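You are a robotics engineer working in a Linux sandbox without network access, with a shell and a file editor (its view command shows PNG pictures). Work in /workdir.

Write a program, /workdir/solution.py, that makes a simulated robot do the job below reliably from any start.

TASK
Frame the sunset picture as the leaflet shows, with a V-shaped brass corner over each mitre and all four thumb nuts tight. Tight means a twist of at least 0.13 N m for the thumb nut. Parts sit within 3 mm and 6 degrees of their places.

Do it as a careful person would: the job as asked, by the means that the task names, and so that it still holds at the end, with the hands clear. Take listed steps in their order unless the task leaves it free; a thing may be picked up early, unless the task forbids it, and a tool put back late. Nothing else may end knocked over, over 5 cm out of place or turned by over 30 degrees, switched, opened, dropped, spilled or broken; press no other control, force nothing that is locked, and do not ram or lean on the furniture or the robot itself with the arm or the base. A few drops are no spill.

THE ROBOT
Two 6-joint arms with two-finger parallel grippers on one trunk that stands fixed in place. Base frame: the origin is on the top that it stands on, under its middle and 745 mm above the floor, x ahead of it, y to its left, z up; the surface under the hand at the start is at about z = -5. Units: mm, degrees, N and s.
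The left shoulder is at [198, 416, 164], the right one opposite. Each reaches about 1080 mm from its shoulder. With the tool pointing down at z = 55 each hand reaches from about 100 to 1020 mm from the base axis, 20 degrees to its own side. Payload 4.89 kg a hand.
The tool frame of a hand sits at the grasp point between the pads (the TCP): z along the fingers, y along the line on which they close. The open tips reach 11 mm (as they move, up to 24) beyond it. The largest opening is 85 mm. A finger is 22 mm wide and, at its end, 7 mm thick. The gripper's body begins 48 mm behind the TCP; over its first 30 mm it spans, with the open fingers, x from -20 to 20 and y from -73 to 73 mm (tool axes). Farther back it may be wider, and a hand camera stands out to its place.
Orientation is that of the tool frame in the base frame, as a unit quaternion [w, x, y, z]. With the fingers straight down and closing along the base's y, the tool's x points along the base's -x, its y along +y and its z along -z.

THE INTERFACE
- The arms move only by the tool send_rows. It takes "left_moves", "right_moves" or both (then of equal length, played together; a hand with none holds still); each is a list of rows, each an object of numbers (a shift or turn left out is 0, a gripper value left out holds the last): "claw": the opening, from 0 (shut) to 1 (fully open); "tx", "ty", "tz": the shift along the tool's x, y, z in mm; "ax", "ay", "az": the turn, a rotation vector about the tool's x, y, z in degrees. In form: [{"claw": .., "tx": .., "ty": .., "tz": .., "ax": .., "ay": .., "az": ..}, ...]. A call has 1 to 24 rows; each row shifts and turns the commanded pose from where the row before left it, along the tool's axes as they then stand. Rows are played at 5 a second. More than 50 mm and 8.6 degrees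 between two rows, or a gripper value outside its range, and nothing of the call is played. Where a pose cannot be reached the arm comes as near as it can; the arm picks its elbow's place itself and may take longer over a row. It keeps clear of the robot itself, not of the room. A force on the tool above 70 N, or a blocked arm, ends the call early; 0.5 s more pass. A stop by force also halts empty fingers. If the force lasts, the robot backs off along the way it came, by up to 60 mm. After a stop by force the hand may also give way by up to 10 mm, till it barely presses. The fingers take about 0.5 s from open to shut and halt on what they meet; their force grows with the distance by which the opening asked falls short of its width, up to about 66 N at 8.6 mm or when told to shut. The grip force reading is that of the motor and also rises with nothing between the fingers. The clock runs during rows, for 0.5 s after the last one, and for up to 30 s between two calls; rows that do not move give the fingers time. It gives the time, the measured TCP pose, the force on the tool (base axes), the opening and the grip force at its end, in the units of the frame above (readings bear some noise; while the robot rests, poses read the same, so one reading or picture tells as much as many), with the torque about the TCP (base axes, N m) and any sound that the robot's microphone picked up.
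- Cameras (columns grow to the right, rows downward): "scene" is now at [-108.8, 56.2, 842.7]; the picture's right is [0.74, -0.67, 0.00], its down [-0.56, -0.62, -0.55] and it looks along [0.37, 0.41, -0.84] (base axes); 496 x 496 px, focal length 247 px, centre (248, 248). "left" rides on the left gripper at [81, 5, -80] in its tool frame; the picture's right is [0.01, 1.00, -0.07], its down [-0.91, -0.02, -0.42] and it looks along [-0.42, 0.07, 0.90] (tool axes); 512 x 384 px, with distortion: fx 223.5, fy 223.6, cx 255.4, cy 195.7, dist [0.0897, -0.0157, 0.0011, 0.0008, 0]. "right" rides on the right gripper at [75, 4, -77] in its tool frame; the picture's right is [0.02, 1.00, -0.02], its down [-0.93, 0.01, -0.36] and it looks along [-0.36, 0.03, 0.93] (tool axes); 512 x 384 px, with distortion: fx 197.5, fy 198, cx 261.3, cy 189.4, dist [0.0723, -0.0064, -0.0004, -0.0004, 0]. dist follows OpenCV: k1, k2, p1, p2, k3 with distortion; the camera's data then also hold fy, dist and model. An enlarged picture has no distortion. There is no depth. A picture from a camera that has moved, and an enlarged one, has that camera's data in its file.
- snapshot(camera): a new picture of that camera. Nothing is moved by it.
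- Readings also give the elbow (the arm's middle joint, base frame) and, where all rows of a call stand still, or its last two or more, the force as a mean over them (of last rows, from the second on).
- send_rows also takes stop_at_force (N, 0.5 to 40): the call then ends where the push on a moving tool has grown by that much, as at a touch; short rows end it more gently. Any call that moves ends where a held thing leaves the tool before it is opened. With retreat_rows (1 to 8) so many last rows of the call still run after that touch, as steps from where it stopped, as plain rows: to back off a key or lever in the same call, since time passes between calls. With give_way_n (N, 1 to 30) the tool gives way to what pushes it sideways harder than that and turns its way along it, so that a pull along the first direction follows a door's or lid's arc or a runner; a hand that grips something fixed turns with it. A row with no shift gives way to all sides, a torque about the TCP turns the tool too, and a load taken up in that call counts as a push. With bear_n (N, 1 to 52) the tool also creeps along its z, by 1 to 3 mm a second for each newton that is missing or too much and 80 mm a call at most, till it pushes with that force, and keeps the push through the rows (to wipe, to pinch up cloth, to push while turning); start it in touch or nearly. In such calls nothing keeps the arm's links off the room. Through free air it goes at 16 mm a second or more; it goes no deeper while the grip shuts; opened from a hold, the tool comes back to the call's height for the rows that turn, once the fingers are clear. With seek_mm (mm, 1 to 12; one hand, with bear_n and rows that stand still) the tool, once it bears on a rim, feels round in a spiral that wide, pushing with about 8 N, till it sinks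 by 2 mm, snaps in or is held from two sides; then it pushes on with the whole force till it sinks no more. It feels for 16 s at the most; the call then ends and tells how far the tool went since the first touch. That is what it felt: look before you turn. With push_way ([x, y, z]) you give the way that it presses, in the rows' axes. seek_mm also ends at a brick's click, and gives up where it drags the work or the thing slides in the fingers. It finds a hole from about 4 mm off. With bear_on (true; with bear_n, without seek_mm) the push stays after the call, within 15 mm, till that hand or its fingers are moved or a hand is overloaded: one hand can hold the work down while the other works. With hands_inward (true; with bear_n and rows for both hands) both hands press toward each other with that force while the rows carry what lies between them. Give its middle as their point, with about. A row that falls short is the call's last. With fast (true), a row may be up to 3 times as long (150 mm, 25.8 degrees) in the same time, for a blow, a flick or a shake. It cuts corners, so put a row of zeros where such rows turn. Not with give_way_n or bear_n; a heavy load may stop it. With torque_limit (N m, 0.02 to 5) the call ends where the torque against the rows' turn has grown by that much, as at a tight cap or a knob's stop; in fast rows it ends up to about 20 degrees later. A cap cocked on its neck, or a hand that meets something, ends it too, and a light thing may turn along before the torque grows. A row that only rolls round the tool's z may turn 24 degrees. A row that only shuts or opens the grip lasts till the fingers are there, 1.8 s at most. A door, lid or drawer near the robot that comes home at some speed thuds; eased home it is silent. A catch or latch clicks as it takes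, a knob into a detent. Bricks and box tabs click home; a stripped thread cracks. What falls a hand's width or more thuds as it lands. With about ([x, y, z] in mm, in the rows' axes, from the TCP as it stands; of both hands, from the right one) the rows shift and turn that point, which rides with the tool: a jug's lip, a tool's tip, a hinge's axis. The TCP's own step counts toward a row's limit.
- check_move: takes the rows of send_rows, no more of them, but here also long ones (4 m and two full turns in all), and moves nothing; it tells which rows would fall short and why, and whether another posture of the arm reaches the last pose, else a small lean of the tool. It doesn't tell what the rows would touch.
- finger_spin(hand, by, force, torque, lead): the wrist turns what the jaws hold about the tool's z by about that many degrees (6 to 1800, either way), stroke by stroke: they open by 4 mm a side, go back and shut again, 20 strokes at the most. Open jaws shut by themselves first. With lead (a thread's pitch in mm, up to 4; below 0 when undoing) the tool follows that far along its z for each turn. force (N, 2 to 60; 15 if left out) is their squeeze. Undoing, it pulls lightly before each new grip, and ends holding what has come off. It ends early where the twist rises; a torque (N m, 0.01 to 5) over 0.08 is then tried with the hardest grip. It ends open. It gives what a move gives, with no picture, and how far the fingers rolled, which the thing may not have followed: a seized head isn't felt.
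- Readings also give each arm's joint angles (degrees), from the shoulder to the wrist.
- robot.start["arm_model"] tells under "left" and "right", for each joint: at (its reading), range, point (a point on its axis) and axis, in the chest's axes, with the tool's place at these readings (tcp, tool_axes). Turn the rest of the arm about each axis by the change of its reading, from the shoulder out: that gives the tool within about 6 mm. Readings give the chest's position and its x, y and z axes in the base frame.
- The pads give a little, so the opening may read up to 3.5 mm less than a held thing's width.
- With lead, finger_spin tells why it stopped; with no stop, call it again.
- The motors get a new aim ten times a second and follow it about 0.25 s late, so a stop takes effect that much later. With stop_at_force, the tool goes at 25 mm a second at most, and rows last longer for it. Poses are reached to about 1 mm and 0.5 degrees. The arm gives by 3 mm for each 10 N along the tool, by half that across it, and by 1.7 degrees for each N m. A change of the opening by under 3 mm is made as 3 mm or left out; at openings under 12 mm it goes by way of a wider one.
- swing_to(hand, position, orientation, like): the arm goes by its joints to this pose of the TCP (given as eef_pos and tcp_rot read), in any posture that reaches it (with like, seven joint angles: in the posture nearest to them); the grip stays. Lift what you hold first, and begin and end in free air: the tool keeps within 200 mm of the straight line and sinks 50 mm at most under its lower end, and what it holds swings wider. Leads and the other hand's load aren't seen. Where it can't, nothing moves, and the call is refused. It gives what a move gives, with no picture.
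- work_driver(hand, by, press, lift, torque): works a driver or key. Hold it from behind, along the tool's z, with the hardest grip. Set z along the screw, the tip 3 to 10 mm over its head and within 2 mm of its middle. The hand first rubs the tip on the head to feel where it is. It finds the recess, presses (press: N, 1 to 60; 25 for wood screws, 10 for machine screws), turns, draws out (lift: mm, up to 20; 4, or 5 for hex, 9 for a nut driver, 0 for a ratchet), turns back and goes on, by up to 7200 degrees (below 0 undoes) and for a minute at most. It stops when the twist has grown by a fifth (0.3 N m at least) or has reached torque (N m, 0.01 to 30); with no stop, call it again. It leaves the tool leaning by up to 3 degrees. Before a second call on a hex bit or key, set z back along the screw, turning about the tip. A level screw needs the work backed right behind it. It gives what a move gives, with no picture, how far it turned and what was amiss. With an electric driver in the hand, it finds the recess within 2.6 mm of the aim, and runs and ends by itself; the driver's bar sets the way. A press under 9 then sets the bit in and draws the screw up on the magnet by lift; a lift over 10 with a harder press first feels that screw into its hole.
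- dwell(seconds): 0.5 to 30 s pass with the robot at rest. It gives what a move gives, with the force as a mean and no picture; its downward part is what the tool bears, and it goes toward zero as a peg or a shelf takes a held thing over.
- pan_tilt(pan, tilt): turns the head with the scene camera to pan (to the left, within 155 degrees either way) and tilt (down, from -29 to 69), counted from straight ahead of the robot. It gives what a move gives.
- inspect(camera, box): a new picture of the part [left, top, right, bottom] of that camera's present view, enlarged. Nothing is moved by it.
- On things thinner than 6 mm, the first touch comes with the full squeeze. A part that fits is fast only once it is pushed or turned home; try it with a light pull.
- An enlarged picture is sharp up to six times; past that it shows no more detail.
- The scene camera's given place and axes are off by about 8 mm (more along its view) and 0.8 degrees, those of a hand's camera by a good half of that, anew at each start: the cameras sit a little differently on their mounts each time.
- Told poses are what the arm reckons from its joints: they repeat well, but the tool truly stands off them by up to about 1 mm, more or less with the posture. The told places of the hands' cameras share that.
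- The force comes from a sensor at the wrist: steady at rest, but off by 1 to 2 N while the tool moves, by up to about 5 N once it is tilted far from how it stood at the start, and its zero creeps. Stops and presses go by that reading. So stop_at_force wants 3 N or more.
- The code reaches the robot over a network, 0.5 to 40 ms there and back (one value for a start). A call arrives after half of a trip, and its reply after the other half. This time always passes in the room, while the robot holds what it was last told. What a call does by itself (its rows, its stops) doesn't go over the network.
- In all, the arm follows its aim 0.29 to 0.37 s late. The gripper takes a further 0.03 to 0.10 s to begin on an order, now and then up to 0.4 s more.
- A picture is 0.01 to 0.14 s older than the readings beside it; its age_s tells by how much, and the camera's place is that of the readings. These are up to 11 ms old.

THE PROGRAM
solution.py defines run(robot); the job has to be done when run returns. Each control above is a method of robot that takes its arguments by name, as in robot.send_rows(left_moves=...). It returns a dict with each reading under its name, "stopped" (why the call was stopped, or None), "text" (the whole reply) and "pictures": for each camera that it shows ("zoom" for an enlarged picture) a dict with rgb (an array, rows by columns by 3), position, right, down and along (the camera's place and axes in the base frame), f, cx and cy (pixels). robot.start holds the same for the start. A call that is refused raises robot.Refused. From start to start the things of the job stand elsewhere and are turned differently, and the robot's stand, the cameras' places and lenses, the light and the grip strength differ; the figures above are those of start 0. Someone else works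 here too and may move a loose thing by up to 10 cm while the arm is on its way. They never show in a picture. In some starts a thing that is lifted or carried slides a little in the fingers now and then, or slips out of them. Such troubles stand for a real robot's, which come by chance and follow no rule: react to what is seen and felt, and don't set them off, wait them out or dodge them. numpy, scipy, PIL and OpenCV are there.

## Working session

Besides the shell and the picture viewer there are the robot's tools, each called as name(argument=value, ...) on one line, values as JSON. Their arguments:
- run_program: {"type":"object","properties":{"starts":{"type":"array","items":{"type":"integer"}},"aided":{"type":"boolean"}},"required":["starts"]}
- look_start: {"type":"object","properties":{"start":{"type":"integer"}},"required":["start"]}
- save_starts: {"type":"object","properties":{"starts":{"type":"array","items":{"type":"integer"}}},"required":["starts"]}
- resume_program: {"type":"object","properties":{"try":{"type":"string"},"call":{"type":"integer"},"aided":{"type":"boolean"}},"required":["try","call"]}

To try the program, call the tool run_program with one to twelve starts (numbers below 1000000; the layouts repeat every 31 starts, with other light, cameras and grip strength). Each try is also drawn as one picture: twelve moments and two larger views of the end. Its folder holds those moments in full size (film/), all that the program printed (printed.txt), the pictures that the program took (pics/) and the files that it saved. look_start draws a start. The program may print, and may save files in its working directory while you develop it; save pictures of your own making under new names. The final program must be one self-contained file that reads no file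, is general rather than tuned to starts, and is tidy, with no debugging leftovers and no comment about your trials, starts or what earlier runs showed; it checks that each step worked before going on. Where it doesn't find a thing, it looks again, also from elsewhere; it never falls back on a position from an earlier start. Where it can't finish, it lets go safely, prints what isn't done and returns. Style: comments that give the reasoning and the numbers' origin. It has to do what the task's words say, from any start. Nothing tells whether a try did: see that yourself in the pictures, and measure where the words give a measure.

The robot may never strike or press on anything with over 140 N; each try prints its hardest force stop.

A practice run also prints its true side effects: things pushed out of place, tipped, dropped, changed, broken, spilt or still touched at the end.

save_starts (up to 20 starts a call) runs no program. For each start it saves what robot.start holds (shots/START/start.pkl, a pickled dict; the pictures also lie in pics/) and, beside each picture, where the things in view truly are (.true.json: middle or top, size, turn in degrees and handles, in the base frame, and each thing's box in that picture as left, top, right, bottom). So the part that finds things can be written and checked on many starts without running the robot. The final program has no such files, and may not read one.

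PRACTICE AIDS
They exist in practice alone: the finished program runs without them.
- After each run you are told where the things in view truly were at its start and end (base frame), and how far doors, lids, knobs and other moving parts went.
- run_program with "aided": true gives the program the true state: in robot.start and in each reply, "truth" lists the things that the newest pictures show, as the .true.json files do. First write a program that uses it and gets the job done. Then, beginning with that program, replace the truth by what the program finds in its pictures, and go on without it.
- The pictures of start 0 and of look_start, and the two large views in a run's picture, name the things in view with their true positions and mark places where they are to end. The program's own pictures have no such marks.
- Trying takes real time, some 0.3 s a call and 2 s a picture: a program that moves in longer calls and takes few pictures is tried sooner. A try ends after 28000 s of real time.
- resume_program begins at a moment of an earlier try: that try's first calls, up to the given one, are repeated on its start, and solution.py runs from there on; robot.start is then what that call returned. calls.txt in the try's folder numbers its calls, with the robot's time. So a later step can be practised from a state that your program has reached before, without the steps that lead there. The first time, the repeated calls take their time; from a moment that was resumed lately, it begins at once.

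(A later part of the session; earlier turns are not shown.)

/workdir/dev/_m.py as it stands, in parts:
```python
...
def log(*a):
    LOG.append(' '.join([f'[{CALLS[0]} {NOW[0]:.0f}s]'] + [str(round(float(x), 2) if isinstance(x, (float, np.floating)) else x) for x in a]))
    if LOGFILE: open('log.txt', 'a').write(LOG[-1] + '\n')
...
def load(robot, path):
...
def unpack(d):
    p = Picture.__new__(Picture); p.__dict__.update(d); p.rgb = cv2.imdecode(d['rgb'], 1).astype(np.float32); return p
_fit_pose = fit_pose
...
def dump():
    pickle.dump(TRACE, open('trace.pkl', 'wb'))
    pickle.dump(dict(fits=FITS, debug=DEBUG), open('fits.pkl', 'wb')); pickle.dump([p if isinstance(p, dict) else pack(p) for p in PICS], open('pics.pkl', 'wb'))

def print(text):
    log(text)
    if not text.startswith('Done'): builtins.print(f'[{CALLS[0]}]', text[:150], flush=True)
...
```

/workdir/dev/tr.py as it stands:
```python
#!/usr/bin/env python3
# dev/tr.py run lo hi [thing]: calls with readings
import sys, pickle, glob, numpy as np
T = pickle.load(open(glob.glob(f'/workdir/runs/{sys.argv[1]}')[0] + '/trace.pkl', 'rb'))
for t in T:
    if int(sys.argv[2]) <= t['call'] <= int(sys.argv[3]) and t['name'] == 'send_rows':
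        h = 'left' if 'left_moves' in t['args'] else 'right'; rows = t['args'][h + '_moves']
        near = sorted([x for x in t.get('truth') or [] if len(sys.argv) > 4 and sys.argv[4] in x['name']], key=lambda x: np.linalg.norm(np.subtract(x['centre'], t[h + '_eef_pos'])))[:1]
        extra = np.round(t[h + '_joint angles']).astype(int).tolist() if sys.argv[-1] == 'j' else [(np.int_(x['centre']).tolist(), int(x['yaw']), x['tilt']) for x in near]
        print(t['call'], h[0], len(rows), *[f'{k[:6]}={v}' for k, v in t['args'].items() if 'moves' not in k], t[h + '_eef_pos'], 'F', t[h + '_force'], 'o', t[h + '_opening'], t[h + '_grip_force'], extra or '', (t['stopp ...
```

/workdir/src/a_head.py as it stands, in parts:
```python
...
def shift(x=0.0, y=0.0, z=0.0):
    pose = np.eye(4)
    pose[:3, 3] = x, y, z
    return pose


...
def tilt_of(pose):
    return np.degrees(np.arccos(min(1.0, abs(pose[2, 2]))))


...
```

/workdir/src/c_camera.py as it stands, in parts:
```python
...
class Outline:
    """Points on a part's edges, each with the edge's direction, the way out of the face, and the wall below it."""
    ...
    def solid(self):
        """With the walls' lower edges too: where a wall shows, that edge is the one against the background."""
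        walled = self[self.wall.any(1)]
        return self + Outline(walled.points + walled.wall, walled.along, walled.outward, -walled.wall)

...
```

```bash
cd /workdir && cat dev/fits.py | head -40; cat src/c_camera.py | sed -n '75,213p'
```

```text
# python3 dev/fits.py run [indices|all] [cols]
import sys
exec(open('/workdir/dev/off.py').read())
def loadfits(run):
    D=pickle.load(open(glob.glob(f'/workdir/runs/{run}*/fits.pkl')[0],'rb'))
    for f in D['fits']:
        f['pictures']=[unpack(d) for d in f['pictures']]; f['outline']=Outline(*f['outline'])
    return D
def overlay(f,p,pose=None):
    o=f['outline'].moved(f['result'][0] if pose is None else pose); mask=p.open_view(f['hidden'])
    seen,found,px,nrm=find_edges(p,o,f['reaches'][-1],mask)
    at,d=p.project(o.points); miss=np.abs(np.sum((at-px)*nrm,1)*d/p.focal[0])
    good=found&(miss<0.7)
    im=draw(p,o[seen&~good],o.points[good],col=(255,0,0)); im[mask==0]=im[mask==0]*0.7+np.array([0,0,60])
    cv2.putText(im,f"{f['call']} {f['result'][1]:.2f}",(3,14),0,.5,(255,0,255)); return im
if __name__=='__main__':
    D=loadfits(sys.argv[1]); calls=[int(c) for c in sys.argv[2].split(',')] if len(sys.argv)>2 and sys.argv[2]!='all' else None
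    sheet([overlay(f,p) for f in D['fits'] if calls is None or f['call'] in calls for p in f['pictures']],c=int(sys.argv[3]) if len(sys.argv)>3 else 3)
        bodies.append(np.r_[box_corners((-21, side * (half - 1), tip - 52), (21, side * (half + 34), tip - 32)),
                            box_corners((-21, side * 5, -80), (21, side * 76, -62))])
    return [apply(tool, body) for body in bodies]


# ---------------------------------------------------------------------------------------------------------------------
# Fitting a part's outline to the edges in pictures

class Outline:
    """Points on a part's edges, each with the edge's direction, the way out of the face, and the wall below it."""

    def __init__(self, points=(), along=(), outward=(), wall=None):
        self.points, self.along, self.outward = (np.reshape(a, (-1, 3)).astype(float) for a in (points, along, outward))
        self.wall = np.zeros_like(self.points) + (0 if wall is None else wall)

    def columns(self):
        return self.points, self.along, self.outward, self.wall

    def __add__(self, other):
        return Outline(*(np.r_[a, b] for a, b in zip(self.columns(), other.columns())))

    def __getitem__(self, which):
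        return Outline(*(column[which] for column in self.columns()))

    def moved(self, pose):
        return Outline(apply(pose, self.points), *(column @ pose[:3, :3].T for column in self.columns()[1:]))

    def solid(self):
        """With the walls' lower edges too: where a wall shows, that edge is the one against the background."""
        walled = self[self.wall.any(1)]
        return self + Outline(walled.points + walled.wall, walled.along, walled.outward, -walled.wall)

    def scaled(self, scale, swell=0.0):
        return Outline(self.points * scale + swell * self.outward, self.along, self.outward, self.wall * scale)


def polygon(corners, z=0.0, wall=0.0, spacing=3.0):
    """The outline of a face that lies to the left of the way round these corners; they are left out themselves."""
    outline = Outline()
    for a, b in zip(corners, [*corners[1:], corners[0]]):
        a, b = np.r_[a, z], np.r_[b, z]
        length, along = np.linalg.norm(b - a), unit(b - a)
        steps = np.linspace(2, length - 2, max(6, int(length / spacing)))[:, None]
        outline += Outline(a + steps * along, [along] * len(steps), [[along[1], -along[0], 0]] * len(steps), [0, 0, -wall])
    return outline


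def rectangle(a, b):
    return [(-a, -b), (a, -b), (a, b), (-a, b)]


def circle(x, y, z, radius, hole=False, count=16, wall=0.0):
    angles = np.arange(count) * 2 * np.pi / count
    radial = np.c_[np.cos(angles), np.sin(angles), np.zeros(count)]
    return Outline([x, y, z] + radius * radial, np.cross([0, 0, 1], radial), -radial if hole else radial, [0, 0, -wall])


def find_edges(picture, outline, reach, mask):
    """Looks across the outline, `reach` mm to either side, for the first clear change from the face's own colour.

    Returns which points are in view, which of them found an edge, the edges' pixel places and their normals."""
    pixels, depth = picture.project(outline.points)
    along = unit(picture.project(outline.points + 0.3 * outline.along)[0] - pixels)
    normal = along[:, ::-1] * [1, -1]
    normal *= np.sign(np.sum(normal * (picture.project(outline.points + 0.3 * outline.outward)[0] - pixels), 1))[:, None]
    span = np.clip(reach * picture.focal[0] / np.maximum(depth, 20), 2, 40)
    # Where the wall below an edge shows, its two borders blur into one or are taken for each other: leave those out.
    wall = np.sum(normal * (picture.project(outline.points + outline.wall)[0] - pixels), 1)
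    seen = (depth > 20) & (wall < 0.7)
    for side in (-1, 0, 1):
        at = np.clip(np.round(pixels + side * (np.minimum(span, 6) + 1)[:, None] * normal), 0, picture.size - 1).astype(int)
        seen &= mask[at[:, 1], at[:, 0]] > 0
    found = np.zeros(len(pixels), bool)
    if not seen.any():
        return seen, found, pixels, normal
    widest = np.ceil(span[seen].max()) + 3
    steps = np.arange(-widest, widest + 0.1, 0.5)
    limit = span[seen, None]
    across = pixels[seen, None] + np.clip(steps, -limit - 3, limit + 3)[..., None] * normal[seen, None]
    profile = sum(picture.colours(across + k * along[seen, None]) for k in (-1.5, -0.5, 0.5, 1.5)) / 4
    profile = gaussian_filter1d(profile, 1.5, axis=1)
    slope = 2 * np.linalg.norm(np.gradient(profile, axis=1), axis=2)
    # A peak of the slope counts for less the more the colour has already changed 3 pixels before it.
    strayed = np.maximum.accumulate(np.linalg.norm(profile - profile[:, :1], axis=2), axis=1)
    strayed = np.pad(strayed, ((0, 0), (6, 0)))[:, :-6]
    score = slope * np.exp(-strayed / 25) * (slope == maximum_filter(slope, (1, 3))) * (np.abs(steps) <= limit)
    best, each = np.clip(score.argmax(1), 1, len(steps) - 2), np.arange(len(score))
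    before, peak, after = (slope[each, best + k] for k in (-1, 0, 1))
    fraction = np.clip(0.5 * (before - after) / np.minimum(before - 2 * peak + after, -1e-6), -1, 1)
    found[seen] = score[each, best] > 2.5  # grey levels a pixel; the grain stays below that
    pixels[seen] += (steps[best] + 0.5 * fraction)[:, None] * normal[seen]
    return seen, found, pixels, normal


def fit_edges(pictures, outline_at, start, spread, reaches, camera_at=None, hidden=(), tolerance=0.7):
    """Finds the numbers for which outline_at(numbers) lies on the pictures' edges.

    `spread` says how far each number is expected to be from `start`. The search narrows through `reaches` (mm).
    Returns the numbers, and the share of the points in view that lie on an edge."""
    start, spread = np.array(start, float), np.array(spread, float)
    numbers, masks = start.copy(), [picture.open_view(hidden) for picture in pictures]

    def misses(numbers):
        points, result = outline_at(numbers).points, []
        for picture, (_, found, pixels, normal) in zip(pictures, edges):
            at, depth = picture.project(points[found], camera_at and camera_at(picture, numbers))
            result.append(np.sum((at - pixels[found]) * normal[found], 1) * depth / picture.focal[0])
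        return np.concatenate(result)

    for reach in reaches:
        if camera_at:
            for picture in pictures:
                picture.pose = camera_at(picture, numbers)
        edges = [find_edges(picture, outline_at(numbers), reach, mask) for picture, mask in zip(pictures, masks)]
        # Neighbouring points err together, so a picture counts as 25 measurements however many points it has.
        weight = min(1, 25 * len(pictures) / (1 + sum(found.sum() for _, found, *_ in edges)))

        def residuals(numbers):
            miss = misses(numbers) * 5 / reach
            return np.r_[np.sign(miss) * np.sqrt(weight * np.log1p(miss * miss)), (numbers - start) / spread]

        numbers = least_squares(residuals, numbers, x_scale=spread, max_nfev=12).x
    in_view = sum(int(seen.sum()) for seen, *_ in edges)
    return numbers, np.sum(np.abs(misses(numbers)) < tolerance) / max(in_view, 20)


def fit_pose(pictures, outline, pose, spread, reaches=(4, 2, 1), frame=None, hidden=(), tolerance=0.7):
    """Refines a part's pose by shifts and turns in `frame` (its own, if none is given), each within about `spread`.

    Blur makes bright parts look a little larger and dark ones smaller; a seventh number takes that up."""
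    frame = pose if frame is None else frame
    within = inverse(frame) @ pose

    def outline_at(numbers):
        return outline.scaled(1, numbers[6]).moved(frame @ motion(numbers[:6]) @ within)

    numbers, share = fit_edges(pictures, outline_at, np.zeros(7), [*spread, 0.05], reaches, None, hidden, tolerance)
    return frame @ motion(numbers[:6]) @ within, share
```

```bash
cd /workdir && python3 dev/pp.py 043_start323 126 129 140 143 146 315 -c 3 -s 0.9; grep -v "seen" runs/043_start323/log.txt | sed -n '88,125p' | cut -c1-160
```

```text
[270 525s] short 24.77 [-0.7  0.3  0.1]
[271 529s] wiggle 0.4 16.97 [-0.2  0.4  3.5]
[272 533s] wiggle 1.2 15.87 [-1.  -0.3  3.4]
[273 536s] wiggle 2.2 12.67 [-0.2 -0.5 -0.2]
[274 540s] wiggle 3.2 0.67 [-0.2 -2.1  0.9]
[278 549s] touch -1.49 30
[281 556s] touch -2.07 15
[283 561s]    TEXT left hand out of reach, approached as far as the arm can: row 13 (row 13: the arm would meet the robot's body; short by 12.0 mm and 7.0 degre
[284 562s] Trouble with the spacer: the left arm: a pose is out of reach.
[287 569s] touch 0.11 0
[291 583s] touch 0.01 0
[292 585s] Done: the spacer.
[292 585s] STEP 5 the window mount
[292 585s] plan mount left lean 0 [12.53]
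[298 592s] measure mount [-0.89  0.57 -0.15 -1.45 -1.6   0.06] 0.86
[298 592s] plan mount left lean 0 [12.53]
[301 599s] measure mount [0.14 0.31 0.   0.   0.   0.02] 1.0
[304 601s] measure mount [ 0.03  0.5   0.   -0.    0.    0.01] 1.0
[306 604s] grip mount 22.8 22.74
[309 607s] in hand [ 0.05 -0.54 -0.12 -0.02  0.08  0.12] 0.98
[316 618s] panel [ 0.76 -0.49 -0.13] 0.87
[317 620s] in hand [ 0.04  0.33 -0.06 -0.13  0.03  0.18] 1.0
[319 623s] short 17.62 [0.3 0.3 0.3]
[320 626s] wiggle 0.4 12.32 [-0.4 -1.   3.4]
[321 630s] wiggle 1.2 12.22 [-0.7 -0.5  3.8]
[322 634s] wiggle 2.2 11.92 [-0.1 -1.3  3.9]
[323 638s] wiggle 3.2 11.32 [-0.2 -1.4  4.1]
[323 638s] Trouble with the window mount: the mount does not go down.
[330 653s] plan mount left lean 0 [12.53]
[337 664s] measure mount [-0.03  0.07 -0.01  0.02 -0.03 -0.02] 0.99
[337 664s] plan mount left lean 0 [12.53]
[341 673s] measure mount [-0.21  0.48  0.   -0.    0.   -0.03] 1.0
[344 675s] measure mount [-0.03 -0.17 -0.    0.   -0.    0.02] 1.0
[346 678s] grip mount 22.8 22.74
[349 681s] in hand [-0.06 -0.33 -0.09 -0.18  0.1  -0.11] 0.97
[356 692s] panel [0.81 0.43 0.03] 0.82
[357 694s] in hand [ 0.06  0.09 -0.01  0.09  0.06  0.14] 1.0
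[359 697s] short 18.64 [ 0.1 -0.1  0.4]
```

View /workdir/dev/m.png

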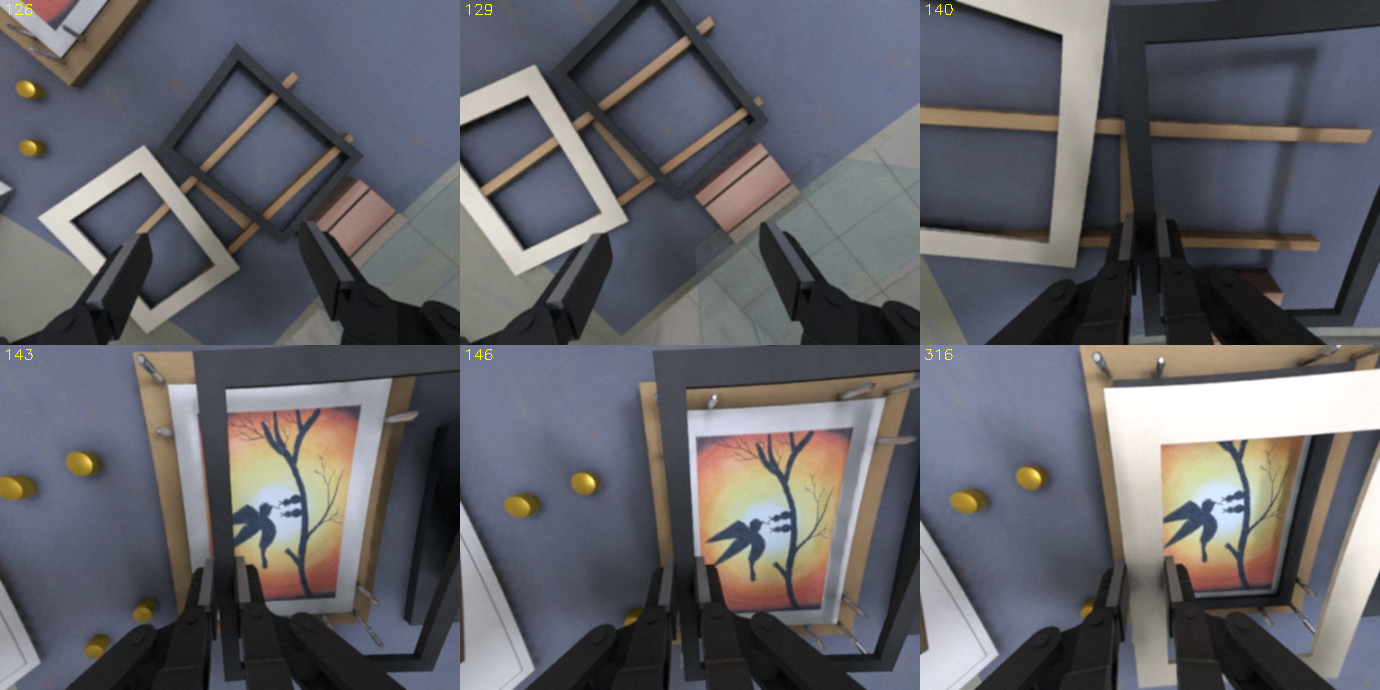

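```bash
cd /workdir && python3 dev/tr.py 043_start323 310 324 "cream window mount" | cut -c1-220;  python3 dev/pp.py 043_start323 t "frame back panel" 300 330 | cut -c1-200; python3 dev/fits.py 043_start323 316,317 2; grep -n "short\|wiggle 3" runs/043_start323/log.txt | tail -16 | cut -c1-100
```

```text
310 l 24 [355.1, 420.6, 90.0] F [-0.1, 0.4, 0.3] o 22.8 75.6 [([299, 450, 72], 62, 0)] 
311 l 5 [334.5, 393.9, 78.2] F [-0.3, 0.1, 0.5] o 22.8 75.7 [([272, 399, 61], 85, 0)] 
312 l 1 [334.6, 394.0, 78.3] F [-0.3, 0.3, 0.4] o 22.8 76.1 [([272, 400, 61], 85, 0)] 
314 l 5 [353.2, 378.1, 78.8] F [-0.4, 0.5, 0.5] o 22.8 76.1 [([290, 384, 61], 85, 0)] 
315 l 1 [353.2, 378.1, 78.9] F [-0.4, 0.7, 0.6] o 22.8 75.8 [([290, 384, 61], 85, 0)] 
317 l 5 [353.8, 379.2, 79.1] F [-0.3, 0.1, 0.8] o 22.5 76.1 [([291, 385, 62], 85, 0)] 
318 l 1 [354.1, 379.2, 62.6] F [-0.4, 0.1, 0.8] o 22.5 76.0 [([291, 384, 45], 86, 0)] 
319 l 13 stop_a=4.0 [353.8, 379.3, 49.7] F [0.3, 0.3, 0.3] o 22.5 75.8 [([291, 384, 32], 86, 1)] row 8: the force on the tool changed by as mu
320 l 15 bear_n=4 [354.8, 379.2, 49.4] F [-0.4, -1.0, 3.4] o 22.5 75.7 [([292, 385, 32], 85, 1)] 
321 l 15 bear_n=4 [354.1, 378.5, 49.3] F [-0.7, -0.5, 3.8] o 22.5 75.8 [([291, 384, 32], 86, 1)] 
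322 l 15 bear_n=4 [354.5, 378.4, 49.0] F [-0.1, -1.3, 3.9] o 22.5 75.7 [([292, 384, 32], 85, 1)] 
323 l 15 bear_n=4 [354.8, 378.6, 48.4] F [-0.2, -1.4, 4.1] o 22.5 75.2 [([292, 384, 31], 86, 1)] 
324 l 2 [354.8, 378.7, 48.4] F [-0.2, -1.4, 3.7] o 22.5 75.7 [([292, 384, 31], 86, 1)] 
178:[359 697s] short 18.64 [ 0.1 -0.1  0.4]
182:[363 712s] wiggle 3.2 11.94 [-0.3 -1.3  3.9]
195:[398 781s] short 18.45 [0.1 0.1 1.1]
199:[402 796s] wiggle 3.2 11.75 [-0.7 -1.9  4.6]
212:[435 860s] short 18.9 [0.3 0.5 2.4]
216:[439 875s] wiggle 3.2 12.6 [-0.4 -1.4  3.9]
229:[473 932s] short 17.98 [-0.8  0.6  2.1]
233:[477 947s] wiggle 3.2 11.68 [-0.7 -1.7  3.3]
246:[511 1008s] short 18.43 [-1.9 -2.   4.5]
250:[515 1023s] wiggle 3.2 11.83 [ 0.  -1.8  3.5]
263:[551 1089s] short 18.02 [-0.5 -0.6  1. ]
267:[555 1104s] wiggle 3.2 11.82 [ 0.2 -1.8  3.7]
280:[591 1174s] short 18.31 [-0.5 -0.1  1.8]
284:[595 1189s] wiggle 3.2 12.11 [-0.1 -1.6  3.7]
297:[629 1252s] short 18.11 [-0.3 -0.4  0.9]
301:[633 1267s] wiggle 3.2 11.91 [-0.2 -2.   3.5]
```

View /workdir/dev/m.png

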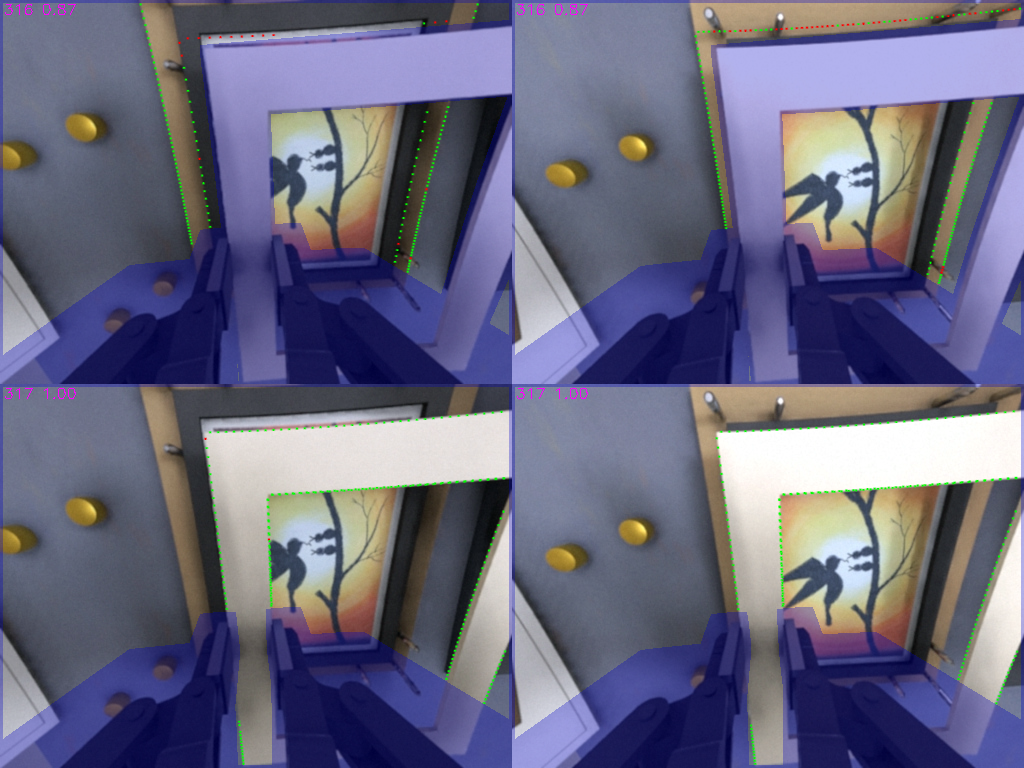

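```bash
cd /workdir && python3 dev/fits.py 043_start323 129,132,140,147 3; python3 dev/tr.py 043_start323 126 153 "black spacer" | cut -c1-160 | awk 'NR%3==1'; grep "spacer" runs/043_start329/log.txt | head -40 | cut -c1-140
```

```text
127 l 3 [359.6, 789.7, 147.2] F [-0.1, -0.4, 0.9] o 84.9 0.0 [([312, 699, 6], -89, 0)] 
131 l 1 [380.6, 711.3, 72.1] F [-0.1, -0.4, 0.4] o 42.3 0.1 [([312, 699, 6], -89, 0)] 
136 l 6 stop_a=4.0 [380.3, 711.0, 21.6] F [-0.1, -0.3, 1.1] o 21.6 0.0 [([312, 699, 6], -89, 0)] 
139 l 1 [381.0, 711.4, 61.4] F [0.0, 0.0, -0.4] o 11.7 75.5 [([312, 699, 46], -89, 0)] 
144 l 5 [361.0, 375.9, 76.4] F [-0.2, 0.4, 0.5] o 11.7 75.9 [([292, 368, 62], -93, 4)] 
148 l 1 [360.1, 375.5, 59.9] F [0.0, -0.5, 0.5] o 11.7 75.6 [([291, 368, 44], -93, 4)] 
151 l 15 bear_n=4 [360.0, 375.4, 41.2] F [-0.2, 0.7, 3.6] o 11.7 75.9 [([291, 368, 27], -94, 5)] 
[55 76s]    seen spacer [254.2 400.7   1.3  96.1   3.2] 0.12
[119 222s] STEP 4 the spacer
[119 222s] plan spacer left lean 15 [4.49]
[125 229s]    seen spacer [248.1 402.6   5.7  94.5   3.3] 0.16
[125 229s]    seen spacer [358.  394.7   7.8   8.    1.6] 0.07
[125 229s] measure spacer [ 1.22 -1.99 -2.54 -0.82  1.51 -0.65] 0.32
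[125 229s] Trouble with the spacer: the spacer is not where it seemed to be.
[145 265s]    seen spacer [244.9 367.7   8.8  97.   11.7] 0.11
[145 265s]    seen spacer [265.4 442.8   1.4   7.9  11.1] 0.08
[145 265s]    seen spacer [  61.4 -386.4    4.8 -179.7    4.5] 0.06
[145 265s] plan spacer left lean 15 [5.95]
[151 288s]    seen spacer [380.8 420.2   6.8  98.3   1.5] 0.08
[151 288s]    seen spacer [272.9 383.6   7.    8.7   3.4] 0.08
[157 293s]    seen spacer [381.8 419.9   5.8  98.3   2.1] 0.08
[157 293s]    seen spacer [252.9 402.4   2.2  98.7   4.7] 0.08
[163 299s]    seen spacer [380.7 420.3   5.8  99.    2.1] 0.09
[163 299s]    seen spacer [252.9 402.8   5.3  98.7   6.7] 0.09
[163 299s] measure spacer [-0.19 -0.06 -6.43  0.49  4.23 -0.41] 0.68
[163 299s] plan spacer left lean 15 [4.42]
[166 303s] measure spacer [ 0.3   0.28 -0.   -0.   -0.   -0.2 ] 0.67
[169 305s] measure spacer [ 0.02  0.41 -0.   -0.   -0.   -0.01] 0.9
[171 308s] grip spacer 12.5 12.35
[189 340s] Trouble with the spacer: the spacer does not go down.
[195 351s] plan spacer left lean 15 [4.42]
[201 358s]    seen spacer [395.3 415.5  -4.7  99.    4.7] 0.14
[201 358s]    seen spacer [243.2 399.2  -6.5  96.    2.1] 0.12
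[201 358s]    seen spacer [241.8 467.6   3.5 100.2  10.8] 0.09
[201 358s]    seen spacer [420.9 403.2   7.8   7.4   0. ] 0.09
[201 358s]    seen spacer [428.5 418.8  -6.3  99.6   8.7] 0.08
[201 358s] measure spacer [ 1.1  -1.02 -4.89 -3.38  5.17  0.21] 0.41
[201 358s] Trouble with the spacer: the spacer is not where it seemed to be.
[221 388s]    seen spacer [ 35.3 422.2  -6.2  91.9   3. ] 0.09
[221 388s]    seen spacer [  69.5  418.4   -5.5 -179.5    6.2] 0.08
[221 388s]    seen spacer [260.1 348.5  21.2  99.5   8.5] 0.08
[221 388s]    seen spacer [393.6 409.3  -8.9 101.    7.5] 0.08
[221 388s]    seen spacer [250.3 424.5  12.3  97.4  14.1] 0.08
[227 427s]    seen spacer [222.9 393.9  23.4  99.    3. ] 0.08
[227 427s]    seen spacer [223.4 338.3  33.4  96.9   4.5] 0.06
[227 427s]    seen spacer [ 96.1 420.3  -6.4  92.8   7.5] 0.06
[233 444s] Trouble with the spacer: the spacer is not where it seemed to be.
```

View /workdir/dev/m.png

```text
read_image /workdir/dev/m.png failed: ret.returncode=1, ret.stderr=b'convert: the picture is 1536x4608 pixels; each side may be at most 4096\n'
```

```bash
cd /workdir && python3 dev/fits.py 043_start323 129,132 3; cp dev/m.png dev/m1.png; python3 dev/fits.py 043_start329 125,166 3; python3 -c "
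import cv2,numpy as np
a=cv2.imread('dev/m1.png');b=cv2.imread('dev/m.png');cv2.imwrite('dev/m.png',np.vstack([a,b]))"
```

```text
(no output)
```

View /workdir/dev/m.png

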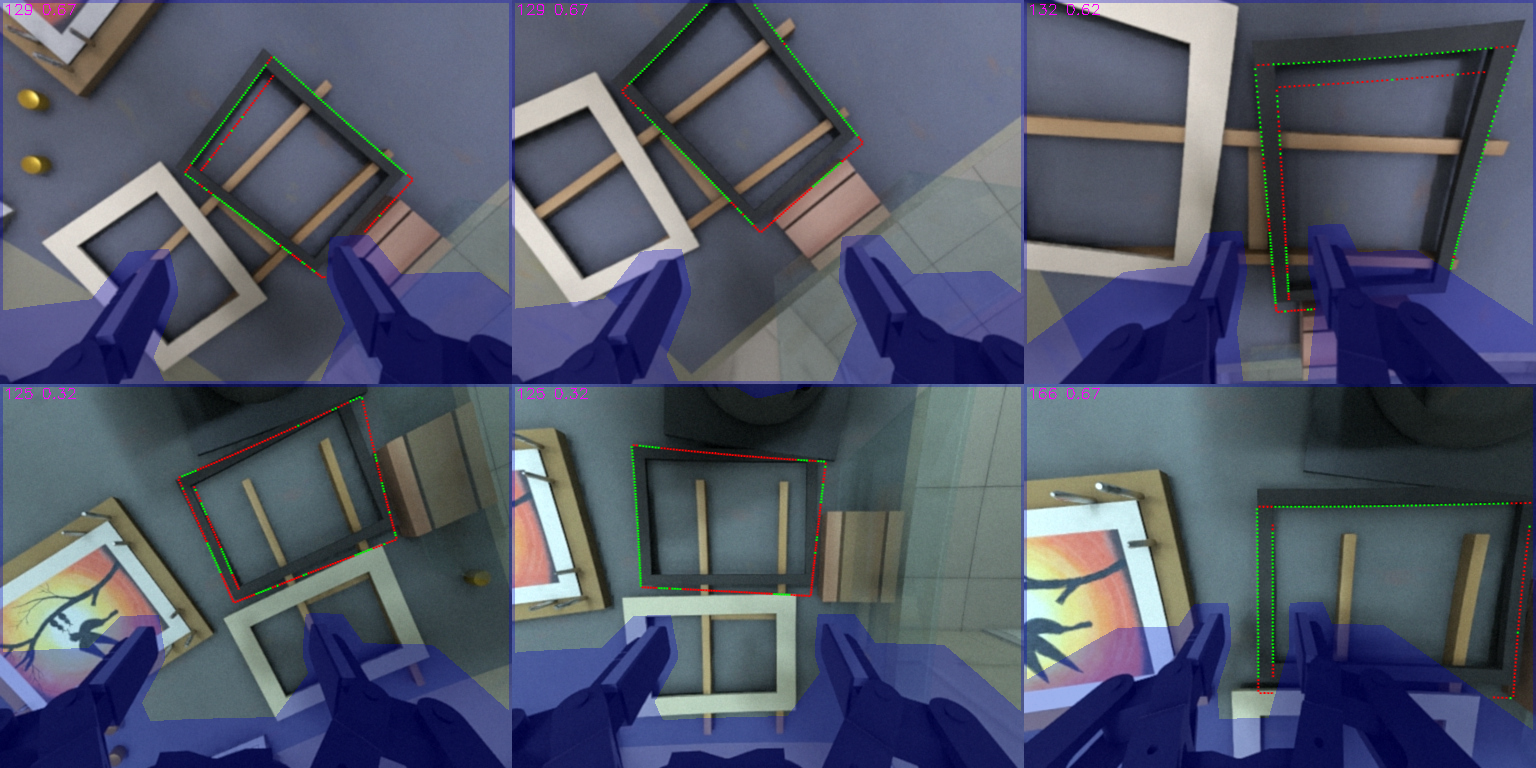

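```bash
cd /workdir && cat dev/off.py | cut -c1-220; sed -n 1,80p dev/devlib.py | cut -c1-220; cat dev/t47.py | cut -c1-200
```

```text
# offline helpers: from dev.off import *
import sys,os,pickle,glob,json
exec(''.join(open(f).read() for f in sorted(glob.glob('/workdir/src/[a-y]_*.py'))))
exec(open('/workdir/dev/devlib.py').read())
from PIL import Image,ImageDraw
def draw(picture,outline=None,points=None,k=1,col=(255,0,255)):
    im=np.clip(picture.rgb,0,255).astype(np.uint8).copy()
    if k!=1: im=cv2.resize(im,None,fx=k,fy=k,interpolation=cv2.INTER_CUBIC)
    for pts,c in ((outline.points if outline is not None else None,col),(points,(0,255,0))):
        if pts is None: continue
        px,d=picture.project(np.asarray(pts,float))
        for p in px[d>5]: cv2.circle(im,tuple(np.round(((p+.5)*k-.5)*8).astype(int)),4,c,-1,cv2.LINE_AA,3)
    return im
def sheet(ims,out='/workdir/dev/m.png',c=3):
    h=max(i.shape[0] for i in ims);w=max(i.shape[1] for i in ims);r=(len(ims)+c-1)//c
    M=np.zeros((h*r,w*min(c,len(ims)),3),np.uint8)
    for k,i in enumerate(ims): M[k//c*h:k//c*h+i.shape[0],k%c*w:k%c*w+i.shape[1]]=i if i.ndim==3 else i[...,None]
    Image.fromarray(M).save(out)
def rectify(picture,frame,xr,yr,step=0.5):
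    xs,ys=np.meshgrid(np.arange(*xr,step),np.arange(*yr,step)[::-1])
    px,d=picture.project(apply(frame,np.stack([xs,ys,0*xs],-1)))
    im=picture.colours(px); im[(px<0).any(-1)|(px>picture.size-1).any(-1)]=0
    return np.clip(im,0,255).astype(np.uint8)

import pickle, os, time, traceback, builtins
np.set_printoptions(suppress=True, precision=2, linewidth=200)
TRACE = []; CALLS = [0]; TRUTH = {}; DEBUG = []; START = [None]; NOW = [0]; LOG = []; T0 = time.time()
def log(*a):
    LOG.append(' '.join([f'[{CALLS[0]} {NOW[0]:.0f}s]'] + [str(round(float(x), 2) if isinstance(x, (float, np.floating)) else x) for x in a]))
    if LOGFILE: open('log.txt', 'a').write(LOG[-1] + '\n')
LOGFILE = False
_call = Cell.call
def call(self, name, **kw):
    CALLS[0] += 1
    r = _call(self, name, **kw); NOW[0] = r.get('time', NOW[0])
    if r.get('truth'): TRUTH['now'] = r['truth']
    TRACE.append(dict(call=CALLS[0], name=name, args=kw, **{k: v for k, v in r.items() if k != 'pictures'}))
    for line in r.get('text', '').split('\n'):
        if any(w in line.lower() for w in ('sound', 'heard', 'left the', 'slid', 'short', 'thud', 'crack', 'click')): log('   TEXT', line[:200])
    return r
Cell.call = call
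def P(pose): return np.r_[pose[:3, 3], yaw_of(pose), tilt_of(pose)].round(1)
def save(cell, name):
    part = lambda p: {k: v for k, v in p.__dict__.items() if not k.startswith('nominal')}
    state = dict(cell={k: v for k, v in cell.__dict__.items() if k not in ('parts', 'left', 'right', 'panel', 'robot', 'working', 'readings')}, parts=[part(p) for p in cell.parts], panel=part(cell.panel) if cell.panel el
                 readings={k: v for k, v in cell.readings.items() if k not in ('pictures', 'truth')}, working=cell.working.name,
                 arms={a.name: {k: v for k, v in a.__dict__.items() if k not in ('cell', 'chain')} for a in (cell.left, cell.right)}, calls=CALLS[0], start=START[0])
    pickle.dump(state, open(f'state_{name}.pkl', 'wb'))
def load(robot, path):
    state = pickle.load(open(path, 'rb'))
    class Fake: start = state['start']
    cell = Cell(Fake); cell.robot = robot; START[0] = state['start']
    cell.__dict__.update(state['cell']); cell.readings.update(state['readings']); cell.readings.update(robot and robot.start or {}); cell.working = getattr(cell, state['working'])
    def part(d):
        p = Part(d['kind'], d['pose'], d['scale']); p.__dict__.update(d); return p
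    cell.parts = [part(d) for d in state['parts']]; cell.panel = part(state['panel']) if state['panel'] else None
    for a in (cell.left, cell.right): a.__dict__.update(state['arms'][a.name])
    CALLS[0] = state['calls']
    return cell
NAMES = {'frame back panel': 'panel', 'sunset picture': 'picture', 'black spacer': 'spacer', 'cream window mount': 'mount', 'clear pane': 'pane',
         'long frame rail': 'long rail', 'short frame rail': 'short rail', 'brass corner': 'corner', 'thumb nut': 'nut'}
def truth_pose(t, s):
    k = NAMES[t['name']]; T = lying(*t['centre'], t['yaw'])
    if k == 'panel': return T @ shift(z=(13 - 24.25) * s)
    if k in ('picture', 'pane') and t['tilt'] > 45: return T @ turn('x', 90) @ shift(z=-1.5 * s)
    if k in THICKNESS: return T @ shift(z=-THICKNESS[k] / 2 * s)
    if k in RAIL_HALF: return T @ turn('z', 180) @ shift(0, -3 * s, -11 * s)
    if k == 'corner': return T @ turn('z', 180) @ shift(17.5 * s, 17.5 * s, -2 * s)
    return T @ shift(z=-6.75 * s)
def from_truth(cell, things):
    s = [t for t in things if t['name'] == 'frame back panel'][0]['size'][0] / 238
    cell.scale = s
    for t in things:
        if t['name'] in NAMES:
            p = Part(NAMES[t['name']], truth_pose(t, s), s)
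            if p.kind == 'panel': cell.panel = p
            else: cell.parts.append(p)
        if t['name'] == 'framing leaflet': cell.leaflet = lying(*t['centre'][:2], t['foot_top_z'][0], t['yaw'] + 90) @ shift(-t['size'][1] / 2)
FITS = []; PICS = []
def pack(p): return dict({k: v for k, v in p.__dict__.items() if k not in ('clear', 'grain')}, rgb=cv2.imencode('.jpg', p.rgb.astype(np.uint8), [cv2.IMWRITE_JPEG_QUALITY, 97, cv2.IMWRITE_JPEG_SAMPLING_FACTOR, cv2.IMWRITE
def unpack(d):
    p = Picture.__new__(Picture); p.__dict__.update(d); p.rgb = cv2.imdecode(d['rgb'], 1).astype(np.float32); return p
_fit_pose = fit_pose
def fit_pose(pictures, outline, pose, spread, reaches=(4, 2, 1), frame=None, hidden=(), tolerance=0.7):
    r = _fit_pose(pictures, outline, pose, spread, reaches, frame, hidden, tolerance)
    if LOGFILE: FITS.append(dict(call=CALLS[0], pictures=[pack(p) for p in pictures], outline=outline.columns(), pose=pose, spread=spread, reaches=reaches, frame=frame, hidden=hidden, tolerance=tolerance, result=r))
    return r
_init = Picture.__init__
def init(self, *a, **k):
    _init(self, *a, **k); self.call = CALLS[0]; self.truth = TRUTH.get('now')
    if LOGFILE:
        PICS.append(self)
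        if len(PICS) > 12: PICS[-13] = pack(PICS[-13])
Picture.__init__ = init
def dump():
    pickle.dump(TRACE, open('trace.pkl', 'wb'))
    pickle.dump(dict(fits=FITS, debug=DEBUG), open('fits.pkl', 'wb')); pickle.dump([p if isinstance(p, dict) else pack(p) for p in PICS], open('pics.pkl', 'wb'))
exec(open('dev/off.py').read())
import re
for run in sorted(glob.glob('runs/040_start*')+glob.glob('runs/037_start*')):
    L = open(run+'/log.txt').read().split('\n'); F = None; step = 0; on = False
    for i, l in enumerate(L):
        m = re.match(r'\[(\d+) .*STEP (\d+)', l)
        if m: step = int(m[2]); on = False
        on |= 'DROPPED' in l
        m = re.match(r'\[(\d+) .*measure (spacer|mount)', l)
        if m and on and os.path.exists(run+'/fits.pkl'):
            c = int(m[1]); F = F or pickle.load(open(run+'/fits.pkl','rb'))['fits']
            f = [f for f in F if f['call'] == c][0]
            if len(f['pictures']) < 2: continue
            ps = [unpack(p) for p in f['pictures']]
            cell = load(None, f'{run}/state_{step}.pkl'); cell.astray.add(m[2])
            t0 = time.time(); part = detect(cell, ps, m[2], f["pose"][:3, 3])[0][1]
            share = measure_part(cell, cell.left, part, ps, 4, (8, 5, 3, 1.5))
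            t = [t for t in ps[-1].truth if m[2] in t['name'] and 'rest' not in t['name']][0]
            print(run[-3:], c, round(f['result'][1], 2), round(share, 2), (part.centre - t['centre']).round(1), round(tilt_of(part.pose), 1), t['tilt'], round(time.time() - t0, 1))
```

```bash
cd /workdir && cat > dev/t48.py <<'EOF'
# collects all two-view card measurements and panel measurements into dev/cards.pkl
exec(open('dev/off.py').read())
import re
out = []; panels = []
for run in sorted(glob.glob('runs/03[4-9]_start*') + glob.glob('runs/04[0-3]_start*')):
    if not os.path.exists(run + '/fits.pkl'): continue
    L = open(run+'/log.txt').read().split('\n'); step = 0
    try: F = pickle.load(open(run+'/fits.pkl','rb'))['fits']
    except Exception: continue
    for l in L:
        m = re.match(r'\[(\d+) .*STEP (\d+)', l)
        if m: step = int(m[2]); first = True
        m = re.match(r'\[(\d+) .*measure (spacer|mount)', l)
        if m:
            c = int(m[1]); f = [f for f in F if f['call'] == c]
            if f and len(f[0]['pictures']) == 2:
                out.append(dict(run=run, step=step, kind=m[2], fit=f[0], first=first)); first = False
pickle.dump(out, open('dev/cards.pkl', 'wb'))
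for d in out:
    f = d['fit']; t = [t for t in f['pictures'][-1]['truth'] if d['kind'] in t['name'] and 'rest' not in t['name']]
    if t and d['kind'] == 'spacer' and d['first']: print(d['run'][5:], f['call'], round(f['result'][1], 2), (f['result'][0][:3,3] + [0,0,2.5] - t[0]['centre']).round(0), round(tilt_of(f['result'][0])), t[0]['tilt'], end=' | ')
EOF
python3 dev/t48.py
```

```text
034_start124 115 0.89 [-0.  0.  1.] 5 5 | 034_start130 102 0.92 [ 1. -1.  0.] 0 0 | 034_start132 88 0.91 [-0. -0.  1.] 0 0 | 034_start135 87 0.81 [0. 0. 0.] 5 5 | 034_start137 90 0.95 [-0. -1. -1.] 0 0 | 034_start145 89 0.89 [ 0. -0. -0.] 5 5 | 034_start147 88 0.99 [1. 0. 0.] 5 5 | 034_start149 89 0.81 [ 0. -0.  1.] 0 0 | 034_start153 90 0.91 [-0.  0. -0.] 0 0 | 034_start154 117 0.95 [-0. -0. -1.] 0 0 | 035_start124 94 0.89 [-0.  0.  1.] 4 5 | 035_start130 124 0.95 [ 1. -1.  1.] 0 0 | 035_start132 126 0.9 [ 0. -0.  0.] 1 0 | 035_start134 165 0.94 [-0.  0.  1.] 1 0 | 035_start137 126 0.96 [-0. -0. -1.] 0 0 | 035_start157 127 0.82 [ 0. -0.  1.] 1 0 | 035_start170 128 0.96 [-0.  1. -0.] 5 5 | 035_start172 126 0.74 [-0. -0.  0.] 5 5 | 035_start175 129 0.81 [ 0. -0. -0.] 0 0 | 035_start177 127 0.92 [-0.  0.  0.] 5 5 | 036_start124 94 0.89 [-0.  0.  1.] 5 5 | 036_start134 124 0.97 [-0.  0.  1.] 0 0 | 036_start172 127 0.72 [-0.  0.  0.] 5 5 | 036_start173 126 0.92 [ 0. -1. -1.] 0 0 | 036_start174 128 0.79 [0. 0. 0.] 4 5 | 036_start177 125 0.9 [-0.  1.  1.] 5 5 | 036_start181 121 0.93 [ 0.  1. -0.] 0 0 | 036_start183 127 0.95 [ 1.  0. -0.] 0 0 | 037_start187 132 0.66 [ 1. -0.  1.] 5 5 | 037_start189 127 0.91 [-0. -0.  0.] 4 4 | 037_start190 129 0.93 [ 1.  0. -0.] 5 5 | 037_start191 127 0.83 [-0.  0.  1.] 0 0 | 037_start193 126 0.86 [-0.  0. -1.] 0 0 | 037_start195 128 0.89 [ 1. -0.  1.] 0 0 |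 037_start200 127 0.95 [ 1. -0. -0.] 0 0 | 037_start201 127 0.88 [ 0.  0. -1.] 5 5 | 037_start202 127 0.93 [0. 1. 0.] 0 0 | 040_start130 125 0.94 [ 1. -1.  0.] 0 0 | 040_start134 128 0.97 [-0.  0.  0.] 0 0 | 040_start137 126 0.95 [-0. -0. -0.] 0 0 | 040_start148 125 0.91 [-0.  0. -0.] 4 4 | 040_start154 127 0.96 [-0. -0. -1.] 0 0 | 040_start170 130 0.91 [-0.  1.  0.] 4 5 | 040_start177 126 0.91 [-0.  0.  1.] 5 5 | 040_start182 129 0.84 [-1. -0. -0.] 0 0 | 040_start189 126 0.9 [-1. -0.  0.] 4 4 | 040_start190 126 0.93 [1. 0. 0.] 5 5 | 041_start310 96 0.84 [-0. -0.  1.] 5 5 | 041_start311 132 0.9 [ 1. -0.  0.] 5 5 | 041_start312 130 0.74 [-0. -1.  1.] 1 0 | 041_start314 126 0.75 [-0. -0.  0.] 5 5 | 041_start315 135 0.36 [199.  29.   1.] 4 0 | 041_start316 130 0.94 [ 0. -1.  1.] 0 0 | 041_start317 129 0.83 [-0. -0. -1.] 0 0 | 041_start318 124 0.78 [ 0. -0.  0.] 0 0 | 041_start319 130 0.89 [-0. -0.  0.] 0 0 | 042_start321 94 0.71 [0. 1. 0.] 5 5 | 042_start323 128 0.71 [-0. 11. -1.] 0 0 | 043_start320 125 0.95 [-0.  1.  1.] 0 0 | 043_start321 93 0.77 [-0.  1.  1.] 5 5 | 043_start323 129 0.67 [ 0. 11. -1.] 0 0 | 043_start324 127 0.81 [1. 0. 0.] 0 0 | 043_start325 129 0.92 [ 1.  0. -0.] 5 5 | 043_start326 127 0.82 [0. 0. 1.] 0 0 | 043_start327 128 0.75 [ 1.  0. -0.] 5 5 | 043_start328 128 0.77 [-0.  0. -1.] 0 0 | 043_start329 125 0.32 [10.  2.  3.] 2 5 | 043_start330 129 0.81 [ 0. -1. -1.] 0 0 | 
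```

```bash
cd /workdir && cat > dev/t49.py <<'EOF'
exec(open('dev/off.py').read())
D = pickle.load(open('dev/cards.pkl', 'rb')); part_i = int(sys.argv[1])
sel = [d for d in D if d['kind'] == 'spacer' and (d['fit']['result'][1] < 0.8)]
for d in sel[part_i::2]:
    f = d['fit']; ps = [unpack(p) for p in f['pictures']]
    t = [t for t in ps[-1].truth if d['kind'] in t['name'] and 'rest' not in t['name']]
    if not t or np.linalg.norm((f['pose'][:3, 3] - t[0]['centre'])[:2]) > 30: continue
    o = Outline(*f['outline']); line = f"{d['run'][5:]} {f['call']} {f['result'][1]:.2f} init {(f['pose'][:3,3]+[0,0,2.5]-t[0]['centre']).round(0)}"
    for outline in (o, o.solid()):
        t0 = time.time()
        fits = [_fit_pose(ps, outline, f['pose'] @ shift(x, y), f['spread'], (6, 4, 2.5, 1.5)) for x in (-10, 0, 10) for y in (-10, 0, 10)]
        err = np.array([np.linalg.norm((p[:3, 3] + [0, 0, 2.5] - t[0]['centre'])) for p, _ in fits]); sh = np.array([s for _, s in fits])
        line += f" | best {sh.max():.2f} err {err[sh.argmax()]:.1f} wrong {sh[err > 4].max(initial=0):.2f} {time.time()-t0:.1f}s"
    print(line, flush=True)
EOF
(python3 dev/t49.py 0 > /tmp/a.txt & python3 dev/t49.py 1 > /tmp/b.txt; wait); cat /tmp/a.txt /tmp/b.txt | sort
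```

```text
035_start172 126 0.74 init [ 1. -0. -0.] | best 0.74 err 0.5 wrong 0.60 1.6s | best 0.68 err 0.3 wrong 0.53 1.8s
036_start172 127 0.72 init [0. 1. 1.] | best 0.73 err 0.3 wrong 0.58 1.6s | best 0.67 err 0.1 wrong 0.53 1.8s
036_start174 128 0.79 init [ 1. -1.  3.] | best 0.80 err 0.3 wrong 0.70 1.5s | best 0.79 err 0.3 wrong 0.60 1.7s
037_start187 132 0.66 init [2. 1. 4.] | best 0.65 err 1.5 wrong 0.56 1.6s | best 0.63 err 1.4 wrong 0.54 1.8s
040_start154 145 0.80 init [-0.  2. -1.] | best 0.78 err 0.9 wrong 0.59 1.6s | best 0.68 err 0.9 wrong 0.50 1.8s
040_start182 154 0.38 init [  4.   3. -17.] | best 0.49 err 26.9 wrong 0.49 1.6s | best 0.48 err 20.7 wrong 0.48 1.8s
040_start189 152 0.40 init [  5.  -2. -21.] | best 0.41 err 18.1 wrong 0.41 1.5s | best 0.39 err 17.2 wrong 0.39 1.8s
040_start189 203 0.41 init [  6.  -1. -22.] | best 0.42 err 27.1 wrong 0.42 1.6s | best 0.40 err 17.1 wrong 0.40 1.9s
041_start312 130 0.74 init [ 0. -1. -1.] | best 0.74 err 1.0 wrong 0.64 1.5s | best 0.72 err 0.8 wrong 0.63 1.7s
041_start314 126 0.75 init [-1. -2. -1.] | best 0.75 err 0.5 wrong 0.68 1.6s | best 0.73 err 0.7 wrong 0.57 1.8s
041_start318 124 0.78 init [ 2.  1. -1.] | best 0.77 err 0.4 wrong 0.58 1.5s | best 0.64 err 0.3 wrong 0.53 1.8s
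042_start321 94 0.71 init [2. 1. 1.] | best 0.70 err 1.4 wrong 0.63 1.4s | best 0.74 err 1.3 wrong 0.63 1.7s
042_start323 128 0.71 init [-1.  9. -1.] | best 0.88 err 0.9 wrong 0.70 1.5s | best 0.65 err 1.2 wrong 0.53 1.7s
043_start321 93 0.77 init [ 3. -1.  3.] | best 0.76 err 1.5 wrong 0.61 1.5s | best 0.77 err 1.4 wrong 0.64 1.7s
043_start323 129 0.67 init [-1.  9. -0.] | best 0.86 err 1.1 wrong 0.68 1.5s | best 0.67 err 1.4 wrong 0.53 1.7s
043_start323 165 0.74 init [ 0. 11. -0.] | best 0.83 err 1.0 wrong 0.74 1.6s | best 0.61 err 0.9 wrong 0.50 1.8s
043_start323 200 0.53 init [-1.  9.  1.] | best 0.80 err 0.8 wrong 0.66 1.6s | best 0.52 err 1.0 wrong 0.49 1.8s
043_start323 210 0.63 init [-1. 10.  2.] | best 0.81 err 1.2 wrong 0.65 1.5s | best 0.55 err 2.3 wrong 0.55 1.8s
043_start323 220 0.56 init [-2. 10.  0.] | best 0.75 err 0.9 wrong 0.58 1.6s | best 0.54 err 2.4 wrong 0.50 1.9s
043_start323 230 0.65 init [-2.  9.  1.] | best 0.79 err 1.1 wrong 0.65 1.6s | best 0.54 err 2.1 wrong 0.54 1.8s
043_start323 240 0.67 init [-1. 10.  1.] | best 0.84 err 1.0 wrong 0.71 1.5s | best 0.60 err 1.0 wrong 0.48 1.7s
043_start323 250 0.54 init [-1. 10.  2.] | best 0.70 err 0.6 wrong 0.53 1.6s | best 0.46 err 0.7 wrong 0.42 1.8s
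043_start327 128 0.75 init [ 2.  0. -3.] | best 0.75 err 1.2 wrong 0.59 1.5s | best 0.69 err 1.3 wrong 0.49 1.7s
043_start328 128 0.77 init [-1. -4. -2.] | best 0.78 err 1.2 wrong 0.65 1.6s | best 0.60 err 1.2 wrong 0.46 1.8s
043_start329 125 0.32 init [8. 1. 5.] | best 0.74 err 0.6 wrong 0.57 1.5s | best 0.71 err 0.7 wrong 0.50 1.7s
043_start329 163 0.68 init [13.  1.  5.] | best 0.69 err 0.6 wrong 0.68 1.6s | best 0.68 err 0.7 wrong 0.54 1.8s
043_start329 201 0.41 init [ 3. -3. -7.] | best 0.74 err 14.4 wrong 0.74 1.5s | best 0.69 err 1.5 wrong 0.54 1.7s
```

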